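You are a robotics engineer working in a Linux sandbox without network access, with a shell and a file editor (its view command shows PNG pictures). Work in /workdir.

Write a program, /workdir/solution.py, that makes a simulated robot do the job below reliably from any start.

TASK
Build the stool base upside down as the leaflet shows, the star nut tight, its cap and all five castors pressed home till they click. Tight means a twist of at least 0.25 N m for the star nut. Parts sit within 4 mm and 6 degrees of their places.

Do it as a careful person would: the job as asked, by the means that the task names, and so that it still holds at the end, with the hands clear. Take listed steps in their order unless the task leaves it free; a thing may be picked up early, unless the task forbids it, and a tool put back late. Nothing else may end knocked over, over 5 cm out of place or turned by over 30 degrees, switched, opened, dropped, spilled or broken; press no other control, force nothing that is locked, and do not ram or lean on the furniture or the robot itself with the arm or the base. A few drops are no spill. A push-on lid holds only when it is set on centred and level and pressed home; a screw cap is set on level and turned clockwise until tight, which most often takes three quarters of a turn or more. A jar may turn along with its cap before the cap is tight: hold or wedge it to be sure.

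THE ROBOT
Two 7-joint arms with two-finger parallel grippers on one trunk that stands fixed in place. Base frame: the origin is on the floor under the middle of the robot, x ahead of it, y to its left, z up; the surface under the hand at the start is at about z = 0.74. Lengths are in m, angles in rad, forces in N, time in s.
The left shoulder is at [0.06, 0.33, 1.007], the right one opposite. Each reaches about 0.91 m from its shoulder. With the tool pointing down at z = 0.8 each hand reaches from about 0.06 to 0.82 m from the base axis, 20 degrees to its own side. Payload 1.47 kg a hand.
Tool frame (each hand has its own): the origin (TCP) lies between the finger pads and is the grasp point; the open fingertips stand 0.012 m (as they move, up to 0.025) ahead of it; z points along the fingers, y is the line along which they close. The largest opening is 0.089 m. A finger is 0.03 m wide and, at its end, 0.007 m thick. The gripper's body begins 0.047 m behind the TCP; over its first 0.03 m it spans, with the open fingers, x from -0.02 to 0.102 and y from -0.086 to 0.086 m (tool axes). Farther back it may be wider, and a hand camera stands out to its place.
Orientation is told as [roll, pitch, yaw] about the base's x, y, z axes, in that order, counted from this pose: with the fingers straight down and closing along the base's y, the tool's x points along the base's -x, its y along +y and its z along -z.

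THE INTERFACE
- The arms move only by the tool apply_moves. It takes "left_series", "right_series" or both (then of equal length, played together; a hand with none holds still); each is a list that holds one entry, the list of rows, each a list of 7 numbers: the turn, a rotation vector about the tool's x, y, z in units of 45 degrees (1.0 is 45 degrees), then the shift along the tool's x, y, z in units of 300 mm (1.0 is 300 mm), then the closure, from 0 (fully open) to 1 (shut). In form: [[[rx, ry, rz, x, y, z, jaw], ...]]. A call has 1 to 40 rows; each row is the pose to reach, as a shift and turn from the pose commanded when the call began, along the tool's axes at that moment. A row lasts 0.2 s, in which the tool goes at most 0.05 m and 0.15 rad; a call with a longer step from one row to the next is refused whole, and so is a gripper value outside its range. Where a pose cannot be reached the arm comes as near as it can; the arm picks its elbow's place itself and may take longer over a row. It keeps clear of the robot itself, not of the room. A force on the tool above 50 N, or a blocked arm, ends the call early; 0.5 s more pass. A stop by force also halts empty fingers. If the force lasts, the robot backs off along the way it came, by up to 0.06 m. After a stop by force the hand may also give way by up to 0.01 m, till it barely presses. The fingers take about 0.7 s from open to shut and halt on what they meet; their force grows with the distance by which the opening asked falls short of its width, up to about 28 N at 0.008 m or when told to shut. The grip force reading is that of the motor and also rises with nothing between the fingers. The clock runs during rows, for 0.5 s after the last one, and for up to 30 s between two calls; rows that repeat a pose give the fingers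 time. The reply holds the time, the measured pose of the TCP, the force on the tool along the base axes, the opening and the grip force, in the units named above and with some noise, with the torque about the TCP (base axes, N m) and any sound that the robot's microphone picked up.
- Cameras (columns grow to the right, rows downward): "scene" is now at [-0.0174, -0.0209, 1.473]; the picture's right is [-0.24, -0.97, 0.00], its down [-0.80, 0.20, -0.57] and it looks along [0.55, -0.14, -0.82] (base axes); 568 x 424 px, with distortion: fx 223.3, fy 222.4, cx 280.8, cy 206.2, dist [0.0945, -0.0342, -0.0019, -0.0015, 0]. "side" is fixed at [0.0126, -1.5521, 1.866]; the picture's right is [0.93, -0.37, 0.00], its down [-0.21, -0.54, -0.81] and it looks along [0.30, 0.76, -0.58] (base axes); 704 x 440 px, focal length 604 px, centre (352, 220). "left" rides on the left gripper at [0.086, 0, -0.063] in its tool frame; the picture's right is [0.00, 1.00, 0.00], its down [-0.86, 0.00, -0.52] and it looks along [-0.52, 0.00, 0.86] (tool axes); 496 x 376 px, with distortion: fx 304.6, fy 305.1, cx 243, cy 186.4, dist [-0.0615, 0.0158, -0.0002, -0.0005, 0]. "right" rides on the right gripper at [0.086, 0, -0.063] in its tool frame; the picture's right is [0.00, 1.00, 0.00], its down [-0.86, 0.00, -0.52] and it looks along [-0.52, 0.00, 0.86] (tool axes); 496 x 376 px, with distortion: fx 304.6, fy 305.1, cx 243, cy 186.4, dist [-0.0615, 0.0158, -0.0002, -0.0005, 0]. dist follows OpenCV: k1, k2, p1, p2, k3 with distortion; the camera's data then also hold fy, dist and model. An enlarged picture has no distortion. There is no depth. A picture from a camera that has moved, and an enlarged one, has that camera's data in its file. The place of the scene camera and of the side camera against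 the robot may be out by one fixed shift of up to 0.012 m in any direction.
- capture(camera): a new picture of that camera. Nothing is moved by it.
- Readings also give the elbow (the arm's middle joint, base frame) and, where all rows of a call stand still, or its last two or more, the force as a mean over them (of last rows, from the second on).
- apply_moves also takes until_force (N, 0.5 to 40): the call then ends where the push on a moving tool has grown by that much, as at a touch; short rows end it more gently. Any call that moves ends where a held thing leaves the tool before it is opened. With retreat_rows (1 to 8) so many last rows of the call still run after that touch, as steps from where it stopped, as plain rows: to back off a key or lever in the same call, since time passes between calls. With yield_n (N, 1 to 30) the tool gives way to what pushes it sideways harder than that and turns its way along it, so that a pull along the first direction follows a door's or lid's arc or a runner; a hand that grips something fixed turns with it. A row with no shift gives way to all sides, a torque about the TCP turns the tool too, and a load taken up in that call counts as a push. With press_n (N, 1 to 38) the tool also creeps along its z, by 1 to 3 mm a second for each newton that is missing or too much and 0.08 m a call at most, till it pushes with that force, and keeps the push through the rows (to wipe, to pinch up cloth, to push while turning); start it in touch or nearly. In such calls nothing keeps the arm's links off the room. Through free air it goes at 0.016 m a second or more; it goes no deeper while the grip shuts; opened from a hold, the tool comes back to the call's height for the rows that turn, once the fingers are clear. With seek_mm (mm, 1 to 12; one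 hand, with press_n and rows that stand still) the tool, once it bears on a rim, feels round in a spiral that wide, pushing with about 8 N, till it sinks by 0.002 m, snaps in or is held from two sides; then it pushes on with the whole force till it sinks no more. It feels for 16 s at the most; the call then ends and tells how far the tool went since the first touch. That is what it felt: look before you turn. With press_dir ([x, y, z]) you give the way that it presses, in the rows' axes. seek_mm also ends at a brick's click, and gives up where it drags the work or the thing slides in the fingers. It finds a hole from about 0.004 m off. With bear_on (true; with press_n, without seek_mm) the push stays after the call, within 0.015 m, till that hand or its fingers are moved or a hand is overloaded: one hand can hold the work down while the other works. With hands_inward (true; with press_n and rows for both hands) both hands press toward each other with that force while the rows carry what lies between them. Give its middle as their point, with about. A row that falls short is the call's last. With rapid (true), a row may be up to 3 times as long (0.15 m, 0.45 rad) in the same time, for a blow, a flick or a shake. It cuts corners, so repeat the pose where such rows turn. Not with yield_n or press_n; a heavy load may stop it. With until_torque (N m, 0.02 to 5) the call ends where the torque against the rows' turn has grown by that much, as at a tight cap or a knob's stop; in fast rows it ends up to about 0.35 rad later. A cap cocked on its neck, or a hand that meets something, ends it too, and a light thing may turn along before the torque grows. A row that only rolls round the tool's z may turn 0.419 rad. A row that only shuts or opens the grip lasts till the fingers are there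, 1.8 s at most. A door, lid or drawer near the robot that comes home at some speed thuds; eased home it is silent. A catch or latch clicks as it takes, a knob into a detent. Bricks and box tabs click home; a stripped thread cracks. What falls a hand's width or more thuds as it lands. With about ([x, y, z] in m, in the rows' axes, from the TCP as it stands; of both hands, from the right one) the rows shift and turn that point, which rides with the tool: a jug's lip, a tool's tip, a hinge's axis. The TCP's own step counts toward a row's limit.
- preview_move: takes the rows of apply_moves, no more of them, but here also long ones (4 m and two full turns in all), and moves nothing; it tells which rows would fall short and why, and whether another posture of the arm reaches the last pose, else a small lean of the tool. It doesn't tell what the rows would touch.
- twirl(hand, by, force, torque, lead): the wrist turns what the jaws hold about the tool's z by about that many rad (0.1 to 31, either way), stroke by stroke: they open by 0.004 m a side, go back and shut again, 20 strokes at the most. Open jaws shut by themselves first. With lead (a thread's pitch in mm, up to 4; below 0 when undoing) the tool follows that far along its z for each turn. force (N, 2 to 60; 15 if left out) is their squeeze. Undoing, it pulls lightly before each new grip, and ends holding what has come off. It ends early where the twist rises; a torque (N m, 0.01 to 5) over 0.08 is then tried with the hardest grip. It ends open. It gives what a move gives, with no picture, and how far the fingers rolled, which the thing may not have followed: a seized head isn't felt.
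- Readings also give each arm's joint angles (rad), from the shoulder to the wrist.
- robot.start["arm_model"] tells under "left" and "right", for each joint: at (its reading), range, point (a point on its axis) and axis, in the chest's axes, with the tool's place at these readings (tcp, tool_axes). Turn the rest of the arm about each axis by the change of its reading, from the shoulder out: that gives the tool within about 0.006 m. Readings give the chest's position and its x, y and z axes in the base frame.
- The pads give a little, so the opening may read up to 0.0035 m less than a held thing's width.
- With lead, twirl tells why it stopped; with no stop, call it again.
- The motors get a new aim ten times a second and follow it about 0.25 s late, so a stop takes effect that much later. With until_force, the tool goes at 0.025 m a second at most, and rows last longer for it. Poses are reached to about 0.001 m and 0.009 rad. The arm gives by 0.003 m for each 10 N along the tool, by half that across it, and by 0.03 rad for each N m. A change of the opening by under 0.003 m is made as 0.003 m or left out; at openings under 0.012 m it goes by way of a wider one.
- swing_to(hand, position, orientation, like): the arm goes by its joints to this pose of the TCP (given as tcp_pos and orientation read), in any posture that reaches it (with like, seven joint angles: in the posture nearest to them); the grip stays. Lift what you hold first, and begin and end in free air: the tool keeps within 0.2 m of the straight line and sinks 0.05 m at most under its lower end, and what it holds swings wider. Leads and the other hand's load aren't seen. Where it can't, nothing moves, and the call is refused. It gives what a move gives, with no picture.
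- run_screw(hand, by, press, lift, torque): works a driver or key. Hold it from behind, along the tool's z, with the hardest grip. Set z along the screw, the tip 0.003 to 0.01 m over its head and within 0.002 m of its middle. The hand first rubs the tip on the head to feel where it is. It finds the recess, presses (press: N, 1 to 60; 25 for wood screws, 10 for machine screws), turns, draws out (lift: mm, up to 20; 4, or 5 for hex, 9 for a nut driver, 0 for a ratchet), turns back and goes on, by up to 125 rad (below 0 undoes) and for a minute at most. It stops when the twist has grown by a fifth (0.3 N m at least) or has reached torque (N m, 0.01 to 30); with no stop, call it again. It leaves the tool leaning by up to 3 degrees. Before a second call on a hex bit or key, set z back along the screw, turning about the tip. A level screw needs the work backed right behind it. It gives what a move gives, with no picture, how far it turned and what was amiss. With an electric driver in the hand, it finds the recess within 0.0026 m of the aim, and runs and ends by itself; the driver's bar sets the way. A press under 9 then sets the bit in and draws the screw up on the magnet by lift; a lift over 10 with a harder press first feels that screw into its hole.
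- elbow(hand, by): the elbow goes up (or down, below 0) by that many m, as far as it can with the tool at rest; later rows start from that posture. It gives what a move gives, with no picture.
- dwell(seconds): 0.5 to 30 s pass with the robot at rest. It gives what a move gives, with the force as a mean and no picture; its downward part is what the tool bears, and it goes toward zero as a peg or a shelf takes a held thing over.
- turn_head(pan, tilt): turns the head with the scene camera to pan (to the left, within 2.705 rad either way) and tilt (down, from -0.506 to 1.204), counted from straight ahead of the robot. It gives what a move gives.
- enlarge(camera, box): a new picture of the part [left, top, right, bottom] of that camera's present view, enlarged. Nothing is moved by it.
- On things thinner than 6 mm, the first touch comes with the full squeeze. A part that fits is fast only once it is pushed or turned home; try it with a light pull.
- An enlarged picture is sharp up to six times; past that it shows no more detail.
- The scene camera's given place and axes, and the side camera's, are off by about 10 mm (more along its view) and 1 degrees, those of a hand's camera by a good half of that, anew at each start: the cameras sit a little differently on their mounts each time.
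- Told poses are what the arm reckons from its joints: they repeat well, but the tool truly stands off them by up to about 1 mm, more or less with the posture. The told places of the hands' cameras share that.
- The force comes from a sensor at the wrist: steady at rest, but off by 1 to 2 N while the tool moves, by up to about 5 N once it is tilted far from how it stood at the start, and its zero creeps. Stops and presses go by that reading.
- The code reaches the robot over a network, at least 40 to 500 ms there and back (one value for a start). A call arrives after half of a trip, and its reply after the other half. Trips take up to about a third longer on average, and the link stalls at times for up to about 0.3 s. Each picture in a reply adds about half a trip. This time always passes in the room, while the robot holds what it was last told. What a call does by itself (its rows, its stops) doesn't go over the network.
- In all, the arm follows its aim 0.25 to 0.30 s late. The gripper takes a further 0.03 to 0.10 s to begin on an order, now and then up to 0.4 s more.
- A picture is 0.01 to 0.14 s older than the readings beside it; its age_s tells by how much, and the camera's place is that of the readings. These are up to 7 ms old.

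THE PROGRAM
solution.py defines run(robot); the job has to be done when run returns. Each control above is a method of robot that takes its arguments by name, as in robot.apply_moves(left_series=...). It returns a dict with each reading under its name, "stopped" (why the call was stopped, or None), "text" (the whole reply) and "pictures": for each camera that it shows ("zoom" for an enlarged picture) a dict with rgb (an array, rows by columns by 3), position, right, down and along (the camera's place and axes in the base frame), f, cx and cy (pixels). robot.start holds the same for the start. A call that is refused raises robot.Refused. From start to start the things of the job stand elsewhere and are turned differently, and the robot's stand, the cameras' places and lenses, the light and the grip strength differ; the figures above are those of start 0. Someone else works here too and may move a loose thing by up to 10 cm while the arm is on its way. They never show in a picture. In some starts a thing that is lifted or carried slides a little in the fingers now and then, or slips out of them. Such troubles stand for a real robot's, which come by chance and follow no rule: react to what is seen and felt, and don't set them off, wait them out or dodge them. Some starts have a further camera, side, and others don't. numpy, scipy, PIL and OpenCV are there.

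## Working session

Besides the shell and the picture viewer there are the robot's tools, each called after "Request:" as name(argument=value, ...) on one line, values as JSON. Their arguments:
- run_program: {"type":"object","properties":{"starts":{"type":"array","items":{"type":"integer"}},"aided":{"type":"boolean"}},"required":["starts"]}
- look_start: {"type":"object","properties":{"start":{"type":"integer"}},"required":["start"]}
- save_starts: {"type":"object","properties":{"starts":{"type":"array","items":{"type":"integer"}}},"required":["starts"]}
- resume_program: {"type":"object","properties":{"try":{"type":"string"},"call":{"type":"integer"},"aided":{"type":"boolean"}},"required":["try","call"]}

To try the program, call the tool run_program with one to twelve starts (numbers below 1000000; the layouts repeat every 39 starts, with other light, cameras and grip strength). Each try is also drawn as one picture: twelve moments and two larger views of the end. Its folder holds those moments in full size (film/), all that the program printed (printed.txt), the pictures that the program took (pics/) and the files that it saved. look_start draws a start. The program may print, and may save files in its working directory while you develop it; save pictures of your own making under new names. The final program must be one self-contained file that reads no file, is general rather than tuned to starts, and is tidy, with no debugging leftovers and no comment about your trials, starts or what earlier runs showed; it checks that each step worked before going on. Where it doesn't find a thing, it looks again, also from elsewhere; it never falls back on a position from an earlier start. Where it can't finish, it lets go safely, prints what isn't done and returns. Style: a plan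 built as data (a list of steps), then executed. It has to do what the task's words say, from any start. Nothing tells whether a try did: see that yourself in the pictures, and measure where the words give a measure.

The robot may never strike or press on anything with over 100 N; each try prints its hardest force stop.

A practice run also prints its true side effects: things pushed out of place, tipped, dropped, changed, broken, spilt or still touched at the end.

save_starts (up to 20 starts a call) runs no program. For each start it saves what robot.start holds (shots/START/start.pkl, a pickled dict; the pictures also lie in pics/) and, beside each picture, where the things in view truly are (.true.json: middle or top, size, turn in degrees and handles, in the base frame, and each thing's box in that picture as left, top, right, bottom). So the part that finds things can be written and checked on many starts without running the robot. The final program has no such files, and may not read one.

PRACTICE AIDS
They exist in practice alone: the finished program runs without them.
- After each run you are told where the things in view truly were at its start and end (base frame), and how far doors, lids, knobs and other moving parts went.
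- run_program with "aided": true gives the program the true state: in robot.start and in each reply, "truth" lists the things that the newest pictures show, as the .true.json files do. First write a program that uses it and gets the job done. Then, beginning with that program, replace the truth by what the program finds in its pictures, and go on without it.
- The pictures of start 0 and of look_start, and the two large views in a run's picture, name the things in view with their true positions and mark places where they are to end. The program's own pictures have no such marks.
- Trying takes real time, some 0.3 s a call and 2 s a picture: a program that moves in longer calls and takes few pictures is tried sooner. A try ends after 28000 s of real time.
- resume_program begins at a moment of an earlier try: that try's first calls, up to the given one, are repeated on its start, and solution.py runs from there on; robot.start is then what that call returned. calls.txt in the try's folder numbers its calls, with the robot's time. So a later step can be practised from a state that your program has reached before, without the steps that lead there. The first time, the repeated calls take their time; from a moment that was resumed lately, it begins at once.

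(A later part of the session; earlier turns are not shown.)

```bash
cd /workdir/dev; wc -l src/*.py; ls /workdir/runs | tail -20
```

```text
   113 src/10_head.py
    82 src/15_debug.py
   184 src/20_shapes.py
   206 src/30_vision.py
   313 src/35_bench.py
    74 src/40_arms.py
   211 src/45_hands.py
   300 src/50_plan.py
   248 src/60_seeing.py
   130 src/70_handling.py
   245 src/80_steps.py
    75 src/90_run.py
  2181 total
002_start1
004_start2
005_start2
006_start5
007_start0
007_start10
007_start14
007_start16
007_start2
007_start6
008_start8
009_start8
010_start8
011_start8
012_start47
013_start8
014_start1
014_start12
014_start4
014_start7
```

```bash
cd /workdir/dev; cat src/10_head.py src/15_debug.py src/20_shapes.py
```

```text
"""Builds the stool base upside down: legs, clamp plate, washer, star nut, cap, castors.

The hand cameras survey the bench and are calibrated on the hub.  Every part is located by fitting the
edges of its model to pictures, on the bench and again in the fingers.  The job is a list of steps
(PLAN); each step is checked before the next one begins.  Lengths are in metres unless marked as mm.
"""
import itertools
from dataclasses import dataclass, field, replace
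from functools import cached_property, lru_cache

import cv2
import numpy as np
from scipy.optimize import least_squares
from scipy.spatial import ConvexHull
from scipy.spatial.transform import Rotation

MM = 0.001
DEG = np.pi / 180
HANDS = ("left", "right")
X, Y, Z = np.eye(3)


class Trouble(Exception):
    """A step did not work as planned."""


# ---------------------------------------------------------------------------------------------- poses

def turn(axis, angle=1.0):
    """The pose that turns about an axis through the origin."""
    pose = np.eye(4)
    pose[:3, :3] = cv2.Rodrigues(np.asarray(axis, float) * angle)[0]
    return pose


def shift(x=0.0, y=0.0, z=0.0):
    pose = np.eye(4)
    pose[:3, 3] = x, y, z
    return pose


def frame(origin, x, y, z):
    pose = np.eye(4)
    pose[:3] = np.column_stack([x, y, z, origin])
    return pose


def inv(pose):
    return np.linalg.inv(pose)


def carry(pose, points):
    """The points as moved by a pose."""
    return np.asarray(points) @ pose[:3, :3].T + pose[:3, 3]


def length(vectors):
    return np.linalg.norm(vectors, axis=-1)


def unit(vectors):
    return vectors / (length(vectors)[..., None] + 1e-12)


def rotvec(pose):
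    return Rotation.from_matrix(pose[..., :3, :3]).as_rotvec()


def heading(vector):
    return np.arctan2(vector[1], vector[0])


def wrap(angle, period=2 * np.pi):
    return (angle + period / 2) % period - period / 2


def tilt_of(pose):
    """The angle between a pose's z and straight up."""
    return np.arccos(np.clip(pose[2, 2], -1, 1))


def lifted(pose, height):
    return shift(z=height) @ pose


def apart(a, b):
    return length(a[:3, 3] - b[:3, 3])


def swing(source, target):
    """The shortest turn that takes one direction to another."""
    axis = np.cross(source, target)
    if length(axis) < 1e-9:
        axis = np.cross(source, [0.36, 0.48, 0.8])
    return turn(unit(axis), np.arccos(np.clip(np.dot(source, target), -1, 1)))


def turned_at(pose, rotation, point):
    """The pose after a turn about a point, both given in the base frame."""
    return shift(*point) @ rotation @ shift(*-np.asarray(point)) @ pose


def nudged(pose, step):
    """The pose after a small shift and turn along its own axes."""
    return pose @ shift(*step[:3]) @ turn(step[3:])


def difference(a, b):
    """The shift and turn, along the axes of pose a, that lead to pose b."""
    step = inv(a) @ b
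    return np.concatenate([step[:3, 3], rotvec(step)])


import pickle, os, time
DBG = {"n": 0, "log": None, "t0": time.time(), "save": False}


def debug(*words):
    with np.printoptions(precision=4, suppress=True, linewidth=200):
        text = " ".join(f"{w:.4g}" if isinstance(w, (float, np.floating)) else str(w) for w in words)
    if DBG["log"]:
        DBG["log"].write(text + "\n"); DBG["log"].flush()
    elif not DBG.get("quiet"):
        print(text)


def debug_call(arm, control, arguments, reply):
    DBG["n"] += 1
    h = arm.name
    extra = [l for l in reply["text"].split("\n") if not l.startswith(("t:", "stopped", "left_", "right_", "chest", "head", "left joints", "right joints"))]
    opts = {k: v for k, v in arguments.items() if not k.endswith("series") and k not in ("position", "orientation", "like", "hand")}
    debug(f"    #{DBG['n']} t={reply['t']} {h[0]} {control[:5]}", opts or "", reply[h + "_tcp_pos"], "F", reply[h + "_wrist_force"], "M", reply[h + "_wrist_torque"],
          "gap", reply[h + "_finger_gap"], reply[h + "_grip_force"], reply["stopped"] or "", extra or "")


def debug_look(arm, view, reply):
    DBG["n"] += 1
    view.number = DBG["n"]
    debug(f"    #{DBG['n']} look {arm.name[0]}", (difference(arm.pose, view.tool) * 1000).round(1))
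    DBG["truth"] = reply.get("truth")
    if reply.get("heard"): debug("heard", reply["heard"])
    if DBG["save"]:
        p = dict(reply["pictures"]["zoom"]); p["rgb"] = cv2.imencode(".png", p["rgb"])[1]
        pickle.dump(dict(picture=p, hand=arm.name, gap=arm.gap, error=arm.lens.error, hue=arm.lens.bench_hue, truth=reply.get("truth")), open(f"v{DBG['n']:04d}.pkl", "wb"))


def debug_fit(tag, views, bodies, others=()):
    if DBG["save"]:
        names = {k.shape: n for n, k in KINDS.items()}
        for view in views:
            pickle.dump(dict(view=view.number, bodies=[(names[s], p) for s, p in bodies], others=[(names[s], p) for s, p in others]), open(f"f{view.number:04d}_{tag}.pkl", "wb"))


def debug_state(job, tag):
    if not DBG["save"] or not job.calibrated:
        return
    b = job.bench
    st = dict(n=DBG["n"], level=b.level, top=np.packbits(b.top), site=job.site, surveys=job.surveys,
              things=[dict(t.__dict__, kind=t.kind.name) for t in b.things],
              arms=[dict(error=a.lens.error, hue=a.lens.bench_hue, pose=a.pose, jaw=a.jaw, hold=a.hold, load=b.things.index(a.load) if a.load else None) for a in job.arms],
              start={k: v for k, v in job.arms[0].robot.start.items() if k in ("arm_model", "chest position", "chest axes")},
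              readings={k: v for k, v in job.arms[0].readings.items() if k not in ("pictures", "truth", "arm_model")},
              optics={h: dict(job.arms[0].robot.start["pictures"][h], rgb=job.arms[0].robot.start["pictures"][h]["rgb"].shape) for h in HANDS})
    pickle.dump(st, open(f"s{DBG['n']:04d}_{tag}.pkl", "wb"))
    debug("STATE", DBG["n"], tag, "real", round(time.time() - DBG["t0"]))


def debug_restore(robot, blob):
    import base64, zlib
    st = pickle.loads(zlib.decompress(base64.b64decode(blob))) if isinstance(blob, str) else blob
    class Again:
        Refused = getattr(robot, "Refused", Exception)
        start = {**st["readings"], **st["start"], "pictures": {h: dict(p, rgb=np.zeros(p["rgb"], np.uint8)) for h, p in st["optics"].items()}}
        def __getattr__(self, name):
            return getattr(robot, name)
    job = Job(Again())
    b = job.bench
    b.level, job.site = st["level"], st["site"]
    b.top = np.unpackbits(st["top"])[:b.top.size].reshape(b.top.shape) > 0
    b.things = [Thing(None, None) for t in st["things"]]
    for t, z in zip(b.things, st["things"]):
        t.__dict__.update(z, kind=KINDS[z["kind"]])
    job.calibrated, job.surveys = True, st.get("surveys", 1)
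    for a, z in zip(job.arms, st["arms"]):
        a.lens.error, a.lens.bench_hue, a.pose, a.jaw, a.hold = z["error"], z["hue"], z["pose"], z["jaw"], z["hold"]
        a.load = None if z["load"] is None else b.things[z["load"]]
    DBG["n"] = st["n"]
    return job


def debug_start(robot):
    DBG.update(log=open("log.txt", "w"), save=True)
    return debug_restore(robot, STATE) if "STATE" in globals() else Job(robot)


# --------------------------------------------------------------------------------------------- shapes

class Shape:
    """A body given in mm: convex solids, sharp edges (polylines) and round barrels (start, end, radius)."""

    def __init__(self, solids, lines=(), barrels=(), spacing=2.0):
        self.solids = [np.asarray(solid, float) * MM for solid in solids]
        planes = [np.unique(ConvexHull(solid).equations.round(6), axis=0) for solid in self.solids]
        self.planes = np.vstack(planes)
        self.first_plane = np.cumsum([0] + [len(p) for p in planes[:-1]])
        self.corners = np.vstack(self.solids)
        self.middle = (self.corners.min(0) + self.corners.max(0)) / 2
        self.radius = length(self.corners - self.middle).max()
        edges = [self.sample(line, spacing) for line in lines] + [np.zeros((0, 6))]
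        rounds = [np.insert(self.sample([a, b], spacing), 6, r * MM, 1) for a, b, r in barrels]
        self.edges, self.barrels = np.vstack(edges), np.vstack(rounds + [np.zeros((0, 7))])

    @staticmethod
    def sample(line, spacing):
        """Points along a polyline, each with the line's direction."""
        line = np.asarray(line, float)
        rows = []
        for a, b in zip(line[:-1], line[1:]):
            count = max(1, int(length(b - a) / spacing - 0.5))
            rows += [np.concatenate([(a + (b - a) * k / (count + 1)) * MM, unit(b - a)]) for k in range(1, count + 1)]
        return np.array(rows)

    def outline(self, eye):
        """Edge points and directions, with the sides of the barrels as they are seen from the eye."""
        centres, axes, radii = self.barrels[:, :3], self.barrels[:, 3:6], self.barrels[:, 6:]
        toward = np.cross(axes, np.cross(eye - centres, axes))
        lean = np.minimum(radii / (length(toward)[:, None] + 1e-9), 1)
        near = centres + radii * lean * unit(toward)
        side = radii * np.sqrt(1 - lean ** 2) * unit(np.cross(axes, toward))
        return np.vstack([self.edges[:, :3], near + side, near - side]), np.vstack([self.edges[:, 3:], axes, axes])

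    def entry(self, origins, directions, shrink=0.0):
        """How far each ray goes before it enters the body (infinite where it misses)."""
        depth = origins @ self.planes[:, :3].T + self.planes[:, 3] + shrink
        rate = directions @ self.planes[:, :3].T + 1e-9
        meet = -depth / rate
        enter = np.maximum.reduceat(np.where(rate < 0, meet, -np.inf), self.first_plane, 1)
        leave = np.minimum.reduceat(np.where(rate > 0, meet, np.inf), self.first_plane, 1)
        return np.where((enter < leave) & (leave > 0), enter, np.inf).min(1)

    def skin(self, spacing):
        """Points spread over the surface."""
        points = []
        for solid in self.solids:
            for a, b, c in solid[ConvexHull(solid).simplices]:
                n = int(max(length(b - a), length(c - a), length(c - b)) / spacing) + 1
                points += [a + (b - a) * i / n + (c - a) * j / n for i in range(n + 1) for j in range(n + 1 - i)]
        points = np.array(points)
        points = points[np.argsort(-length(points - self.middle))]
        return points[np.unique(np.round(points / spacing), axis=0, return_index=True)[1]]


def box(xs, ys, zs):
    return list(itertools.product(xs, ys, zs))


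def at_height(points, z):
    return [(x, y, z) for x, y in points]


def prism(points, low, high):
    return at_height(points, low) + at_height(points, high)


def circle(radius, z, x=0.0, start=0, stop=360):
    angles = np.linspace(start, stop, max(5, int(radius ** 0.6 * (stop - start) / 60))) * DEG
    radius /= np.cos((angles[1] - angles[0]) / 2)
    return [(x + radius * np.cos(a), radius * np.sin(a), z) for a in angles]


def drum(radius, low, high, x=0.0):
    angles = np.arange(0, 360, 18) * DEG
    return prism([(x + radius * np.cos(a), radius * np.sin(a)) for a in angles], low, high)


def mirrored(points):
    """Half an outline (y > 0), continued by its mirror image."""
    return list(points) + [(p[0], -p[1], *p[2:]) for p in points[::-1]]


def both_sides(lines):
    return list(lines) + [np.multiply(line, [1, -1, 1]) for line in lines]


def fivefold(lines):
    return [carry(turn(Z, 72 * DEG * k), line) for k in range(5) for line in lines]


def hub_shape():
    """Stands on its origin; a slot opens along x."""
    tip = (61 * np.cos(36 * DEG), 61 * np.sin(36 * DEG))
    root = (30.6, 30.6 * np.tan(36 * DEG))
    slot = [(56, 7.5), (41.5, 7.5), (41.5, 14.45), (30.6, 14.45)]
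    rim = [(56, 7.5), (56, 20), tip]
    solids = fivefold(both_sides([prism([(30.6, 14.45), (56, 14.45), (56, 20), tip, root], 0, 38),
                                  box((41.5, 56), (7.5, 14.45), (0, 38))]) + [box((30, 56), (-15, 15), (0, 6))])
    solids += [np.vstack(fivefold([prism([root], 0, 38)])), drum(4.8, 38, 76)]
    lines = fivefold([at_height(mirrored(slot), 38)] + both_sides([at_height(rim, 38), prism(rim[:1], 6, 38)]))
    return Shape(solids, lines + [circle(4.7, 76)], [((0, 0, 54), (0, 0, 75), 4.9)], spacing=2.5)


def leg_shape():
    """Lies on its origin, the tenon toward -x and the socket toward +x."""
    tenon = [(-63.4, 7.05), (-79, 7.05), (-79, 14), (-89, 14)]
    flank = [(-63.4, 16, 37), (64, 12, 24.7)]
    belly = [(-63.4, 16, 4), (-63.4, 13, 0), (64, 12, 4), (64, 9, 0)]
    solids = [box((-89, -79), (-14, 14), (7, 38)), box((-79, -63), (-7, 7), (7, 38)),
              mirrored(flank + belly), drum(13.9, 0, 30, 75)]
    lines = [at_height(mirrored(tenon), 38), at_height(mirrored(tenon), 7.4), circle(9, 30, 75), circle(6.35, 30, 75),
             circle(13.9, 30, 75, -125, 125)]
    lines += [[(x, y, 30.88 - 0.0965 * x) for x, y in mirrored([(a, 8.2), (b, 8.2)]) + [(a, 8.2)]]
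              for a, b in ((-56.5, -21.7), (-17.3, 18), (22.3, 57.5))]
    lines += both_sides([[(-63.4, 7, 37)] + flank, prism(tenon[2:3], 7.4, 38), prism(tenon[3:], 7.4, 38),
                         [flank[0], belly[0], belly[2]]])
    return Shape(solids, lines, [((75, 0, 6), (75, 0, 30), 13.9)], spacing=2.5)


def plate_shape():
    lines = [circle(54, 2.8), circle(19.8, 12.8), circle(5.5, 12.8), circle(19.8, 3)]
    return Shape([drum(54, 0, 3), drum(20, 3, 13)], lines, [((0, 0, 3), (0, 0, 13), 19.9)])


def washer_shape():
    return Shape([drum(15, 0, 2)], [circle(15, 1.8), circle(15, 0.2), circle(5.55, 2), circle(5.55, 0)])


def nut_shape():
    """Stands on its collar; a lobe points along x."""
    angles = np.arange(0, 361, 6)
    radii = np.interp(np.abs(wrap(angles, 72)), np.arange(0, 37, 6), [22.15, 22.05, 21.55, 20.35, 19.05, 17.85, 17.4])
    rim = np.column_stack([radii * np.cos(angles * DEG), radii * np.sin(angles * DEG)])
    lobe = prism([*rim[:6], *rim[-6:], (0, 0)], 5.3, 13.3)
    lines = [at_height(rim, 13.3), at_height(rim, 5.3), circle(8, 14), circle(5.3, 14), circle(5.3, 0)]
    return Shape(fivefold([lobe]) + [drum(17, 5.3, 13.3), drum(11, 0, 6), drum(8, 13, 14)], lines)


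def cap_shape():
    """Stands on its open end."""
    lines = [circle(8.6, 11.5), circle(9, 0.1), circle(5, 0)]
    return Shape([drum(9, 0, 10) + drum(8, 11, 12)], lines, [((0, 0, 0), (0, 0, 11), 9)], spacing=1.5)


def castor_shape():
    """The origin is the middle of the wheels, which turn about y; the stem points down."""
    def on_axle(points):
        return carry(turn(X, 90 * DEG), points)

    solids = [on_axle(drum(25, -20, 20) + drum(20, -23.6, 23.6)), drum(9.3, -30, -5, 17), drum(5, -53, -30, 17)]
    lines = both_sides([on_axle(circle(19.6, 23.5)), on_axle(circle(24.8, 21.3, 0, 30, 215)),
                        on_axle(circle(24.6, 10, 0, 30, 215))])
    lines += [circle(8, -31, 17), circle(3.4, -53, 17)]
    barrels = [((17, 0, -32), (17, 0, -51), 5), ((17, 0, -20), (17, 0, -30), 9.4)]
    barrels += [(*ends, 25) for ends in both_sides([[(0, 10, 0), (0, 21, 0)]])]
    return Shape(solids, lines, barrels)


def finger_reach(gap):
    """How far the fingertips stand ahead of the grasp point at an opening."""
    return np.sqrt(0.055 ** 2 - (gap / 2 - 0.009) ** 2) - 0.030


def finger_solids(gap):
    """The two fingers in the tool's frame, in mm."""
    y, z = gap / 2 / MM, finger_reach(gap) / MM
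    return both_sides([box((-15, 15), (y, y + 6.5), (z - 41, z)), box((-9, 9), (y + 6, y + 14), (z - 41, z - 7)),
                       box((-14, 14), (y, y + 15), (z - 53, z - 39)) + box((-14, 14), (14, y + 33), (z - 70, z - 64))
                       + box((-8, 8), (14, y + 42), (z - 85, z - 72))])


HAND_SOLIDS = [box((-25, 25), (-49, 49), (-47,)) + box((-38, 38), (-48, 48), (-190,)),
               box((-53, -25), (-18, 18), (-122, -78)), box((72, 106), (-14, 14), (-99, -62)),
               box((75,), (-6, 6), (-95, -82)) + box((35,), (-6, 6), (-125, -110))]
HUB, LEG, PLATE, WASHER = hub_shape(), leg_shape(), plate_shape(), washer_shape()
NUT, CAP, CASTOR = nut_shape(), cap_shape(), castor_shape()
BLOCK = Shape([box((-105, 105), (-80, 80), (0, 28))])
PEG_BOARD = Shape([box((-95, 95), (-28, 28), (0, 8))])
LEAFLET = Shape([box((-5, 193), (-210, 210), (0,)) + box((160, 193), (-210, 210), (268,))])
```

```bash
cd /workdir/dev; cat src/30_vision.py
```

```text
# --------------------------------------------------------------------------------------------- vision

CAMERA_MOUNT = frame([0.086, 0, -0.063], Y, [-0.8557, 0, -0.5175], [-0.5175, 0, 0.8557])
RESTING = np.array([30 * MM, 30 * MM, 0.1 * MM, 0.05 * DEG, 0.05 * DEG, 20 * DEG])
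LEVEL = np.array([30 * MM, 30 * MM, 20 * MM, 0.6 * DEG, 0.6 * DEG, 20 * DEG])
LOOSE = np.array([30 * MM, 30 * MM, 10 * MM, 20 * DEG, 20 * DEG, 20 * DEG])


@dataclass
class Lens:
    """What is learnt about one camera: the error of its mount and the hue in which it shows the bench."""
    error: np.ndarray = field(default_factory=lambda: np.eye(4))
    bench_hue: np.ndarray = None


class View:
    """One undistorted picture of a hand's camera."""

    def __init__(self, picture, lens, gap):
        self.rgb, self.lens = picture["rgb"], lens
        self.focal, self.centre = picture["f"], np.array([picture["cx"], picture["cy"]])
        self.size = np.array(self.rgb.shape[1::-1])
        self.told = frame(picture["position"], picture["right"], picture["down"], picture["along"])
        self.told[:3, :3] = Rotation.from_matrix(self.told[:3, :3]).as_matrix()
        self.tool = self.told @ inv(CAMERA_MOUNT)
        self.fingers = (Shape(finger_solids(gap)), self.tool)
        self.slopes = self.gradients(0.9)

    @property
    def pose(self):
        return self.told @ self.lens.error

    def gradients(self, blur):
        smooth = cv2.GaussianBlur(self.rgb.astype(np.float32), (0, 0), blur)
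        return [cv2.Sobel(smooth, -1, dx, 1 - dx, scale=1 / 8) for dx in (1, 0)]

    def project(self, points):
        local = carry(inv(self.pose), points)
        return self.centre + self.focal * local[..., :2] / np.maximum(local[..., 2:], 1e-3)

    def shows(self, pixels, border=0):
        return ((pixels >= border) & (pixels <= self.size - 1 - border)).all(-1)

    def on_plane(self, pixels, height):
        """Where the rays through pixels meet a level plane."""
        rays = np.insert((pixels - self.centre) / self.focal, 2, 1, -1) @ self.pose[:3, :3].T
        return self.pose[:3, 3] + rays * (height - self.pose[2, 3]) / np.minimum(rays[..., 2:], -1e-3)

    def pixel_size(self, point):
        return length(point - self.pose[:3, 3]) / self.focal

    def covered(self, bodies, grow=0):
        """The pixels that these bodies cover."""
        mask = np.zeros(self.rgb.shape[:2], np.uint8)
        for shape, pose in bodies:
            for solid in shape.solids:
                if (carry(inv(self.pose) @ pose, solid)[:, 2] > 0).any():
                    pixels = np.clip(self.project(carry(pose, solid)), -20000, 20000)
                    cv2.fillConvexPoly(mask, cv2.convexHull(pixels.round().astype(np.int32)), 1)
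        return grown(mask, grow) > 0

    def hue(self):
        """Red and blue against green, as logarithms, and the brightness."""
        smooth = cv2.GaussianBlur(self.rgb.astype(np.float32), (0, 0), 1.1) + 4
        return np.log(smooth[..., ::2] / smooth[..., 1:2]), smooth.mean(2)

    @cached_property
    def colours(self):
        """Masks of what the pixels look like, judged against the bench top."""
        hue, light = self.hue()
        red, blue = (hue - self.lens.bench_hue).transpose(2, 0, 1)
        like_bench = (np.abs(red) < 0.07) & (np.abs(blue + 0.02) < 0.095)
        light = light / np.percentile(light[like_bench] if like_bench.mean() > 0.02 else light, 65)
        dark = (light < 0.38) | ((light < 0.6) & (blue > 0.09))
        dark &= (red < 0.3) & (blue > -0.4)
        return {"bench": like_bench & ~dark, "dark": dark, "grey": (blue > 0.075) & (red < 0.1) | dark,
                "red": (red > 0.5) & (blue > -0.25), "yellow": (blue < -0.45 - 0.8 * np.maximum(red - 0.1, 0)) & (red < 0.4),
                "wood": (red > 0.1) & (red < 0.45) & (blue < -0.05) & (blue > -0.55) & ~dark}


def grown(image, cells):
    disc = cv2.getStructuringElement(cv2.MORPH_ELLIPSE, (2 * int(cells) + 1,) * 2)
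    return cv2.dilate(image, disc)


def sampled(image, pixels):
    """An image at an array of pixel positions (rows by columns by 2)."""
    return cv2.remap(image, pixels.astype(np.float32), None, cv2.INTER_LINEAR)


def visible_edges(view, bodies, others=()):
    """The edge points of the bodies that the view shows: base-frame points, pixels and normals in the picture."""
    eye = view.pose[:3, 3]
    parts = [(pose, *shape.outline(carry(inv(pose), eye))) for shape, pose in bodies]
    points = np.vstack([carry(pose, p) for pose, p, _ in parts])
    directions = np.vstack([d @ pose[:3, :3].T for pose, _, d in parts])
    pixels = view.project(points)
    along = view.project(points + 1e-4 * directions) - pixels
    keep = view.shows(pixels, 3) & (length(along) > 0.25e-4 / view.pixel_size(points))
    blockers = [(body, 0.45 * MM) for body in bodies] + [(body, -1 * MM) for body in [view.fingers, *others]]
    for (shape, pose), shrink in blockers:
        rays = unit(eye - points)
        near = keep & (length(np.cross(carry(pose, shape.middle) - points, rays)) < shape.radius + 2 * MM)
        keep[near] = np.isinf(shape.entry(carry(inv(pose), points[near]), rays[near] @ pose[:3, :3], shrink))
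    return points[keep], pixels[keep], unit(along[keep])[:, ::-1] * [1, -1]


def nearest_edges(view, pixels, normals, reach):
    """For each pixel, the offset along its normal to the likeliest edge in the picture, and that edge's weight."""
    steps = np.arange(-np.ceil(reach) - 1, np.ceil(reach) + 2)
    tangents = normals[:, ::-1] * [1, -1]
    line = pixels[:, None] + normals[:, None] * steps[:, None]
    gx, gy = (sum(sampled(g, line + k * tangents[:, None]) for k in (-2, 0, 2)) / 3 for g in view.slopes)
    across, along = (length(gx * v[:, :1, None] + gy * v[:, 1:, None]) for v in (normals, tangents))
    before, middle, after = across[:, :-2], across[:, 1:-1], across[:, 2:]
    clean = np.maximum(middle - 1.5 * along[:, 1:-1] - 0.4, 0)
    weight = clean / (clean + 2) * ((middle >= before) & (middle > after))
    best = np.arange(len(pixels)), (weight * np.exp(-0.5 * (steps[1:-1] / reach) ** 2)).argmax(1)
    fraction = 0.5 * (before - after)[best] / np.minimum((before - 2 * middle + after)[best], -1e-6)
    return steps[1:-1][best[1]] + np.clip(fraction, -0.5, 0.5), weight[best]


def fit(members, pose, views, freedom, others=(), reaches=(4, 3, 2, 1.5, 1, 0.7), axes=np.eye(3)):
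    """Moves a pose till the edges of its members (shape, place in that pose) lie on those of the pictures.

    freedom tells how far the pose may be off, as shifts and turns along the given axes; reaches, in mm, tell
    how far edges are sought in each round.  Returns the pose and the share of the edges that then agree.
    """
    moved, agreement = np.zeros(6), 0.0
    for reach in reaches:
        slopes, misses, weights, scales, agree = [], [], [], [], []
        for view in views:
            points, pixels, normals = visible_edges(view, [(s, pose @ place) for s, place in members], others)
            if len(points) < 8:
                continue
            size = view.pixel_size(pose[:3, 3])
            offsets, strength = nearest_edges(view, pixels, normals, max(1.5, reach * MM / size))
            local = carry(inv(view.pose), points)
            slope = np.column_stack([normals, -(normals * local[:, :2]).sum(1) / local[:, 2]])
            slope = slope * size * view.focal / local[:, 2:] @ view.pose[:3, :3].T
            slopes.append(np.hstack([slope @ axes, np.cross(points - pose[:3, 3], slope) @ axes]))
            misses.append(offsets * size)
            noise = 0.15 * MM + 0.4 * size
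            weights.append(strength * min(1, 60 / len(points)) / noise ** 2)
            scales.append(np.full(len(points), max(0.3 * reach * MM, 0.5 * size)))
            agree.append(np.sqrt(strength) * np.exp(-0.5 * (offsets * size / (1.4 * noise)) ** 2))
        if not slopes:
            return pose, 0.0
        slopes, misses, weights, scales = (np.concatenate(a) for a in (slopes, misses, weights, scales))
        step = np.zeros(6)
        for widen in (4, 2, 1, 1, 1):
            trust = weights / (1 + ((misses - slopes @ step) / (widen * scales)) ** 2)
            step = np.linalg.solve(slopes.T * trust @ slopes + np.diag(freedom ** -2.0),
                                   slopes.T @ (trust * misses) - moved / freedom ** 2)
        moved += step
        pose = shift(*axes @ step[:3]) @ turned_at(pose, turn(axes @ step[3:]), pose[:3, 3])
        agreement = np.concatenate(agree).mean()
    return pose, agreement


def alone(shape):
    return [(shape, np.eye(4))]


def slide(members, guesses, view, radius, others=(), keep=4):
    """Slides each guessed pose about in a level plane, up to a radius; returns those that suit the picture best."""
    middle = np.mean([guess[:3, 3] for guess in guesses], 0)
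    zoom = min(1.0, view.pixel_size(middle) / (0.9 * MM))
    gx, gy = (cv2.resize(g, None, fx=zoom, fy=zoom) / zoom ** 0.5 for g in view.gradients(0.8 / zoom))
    span = int(radius * zoom / view.pixel_size(middle)) + 1
    maps = []
    for angle in np.arange(12) * 15 * DEG:
        across, along = (length(gx * np.cos(a) + gy * np.sin(a)) for a in (angle, angle + np.pi / 2))
        clean = np.maximum(across - 1.5 * along - 0.5, 0).astype(np.float32)
        maps.append(np.pad(cv2.GaussianBlur(clean / (clean + 4), (0, 0), 0.7), span + 1))
    windows = np.lib.stride_tricks.sliding_window_view(np.array(maps), (2 * span + 1,) * 2, (1, 2))
    found = []
    for guess in guesses:
        _, pixels, normals = visible_edges(view, [(shape, guess @ place) for shape, place in members], others)
        if len(pixels) < 8:
            continue
        every = slice(None, None, len(pixels) // 150 + 1)
        columns, rows = ((pixels[every] + 0.5) * zoom + 0.5).round().astype(int).T
        bins = np.round(heading(normals[every].T) / (15 * DEG)).astype(int) % 12
        scores = windows[bins, rows, columns].mean(0)
        offset = (np.array(np.unravel_index(scores.argmax(), scores.shape))[::-1] - span) / zoom
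        centre = carry(guess, members[0][0].middle)
        found.append(((scores.max() - 0.1) * len(pixels) ** 0.4, shift(*view.on_plane(view.project(centre) + offset, centre[2]) - centre) @ guess))
    return [pose for _, pose in sorted(found, key=lambda item: -item[0])[:keep]]


def best_of(fits, members, views, others=()):
    """Of several fits (pose, agreement), the one that explains the most edges."""
    def merit(pose, agreement):
        bodies = [(shape, pose @ place) for shape, place in members]
        return (agreement - 0.3) * sum(len(visible_edges(view, bodies, others)[0]) for view in views) ** 0.6

    return max(fits, key=lambda item: merit(*item))


def locate(members, guesses, views, radius, freedom, others=(), keep=4):
    """The best fit, and its agreement, from guesses that are slid about in the first view."""
    fits = [fit(members, pose, views, freedom, others) for pose in slide(members, guesses, views[0], radius, others, keep)]
    return best_of(fits, members, views, others) if fits else (guesses[0], 0.0)
```

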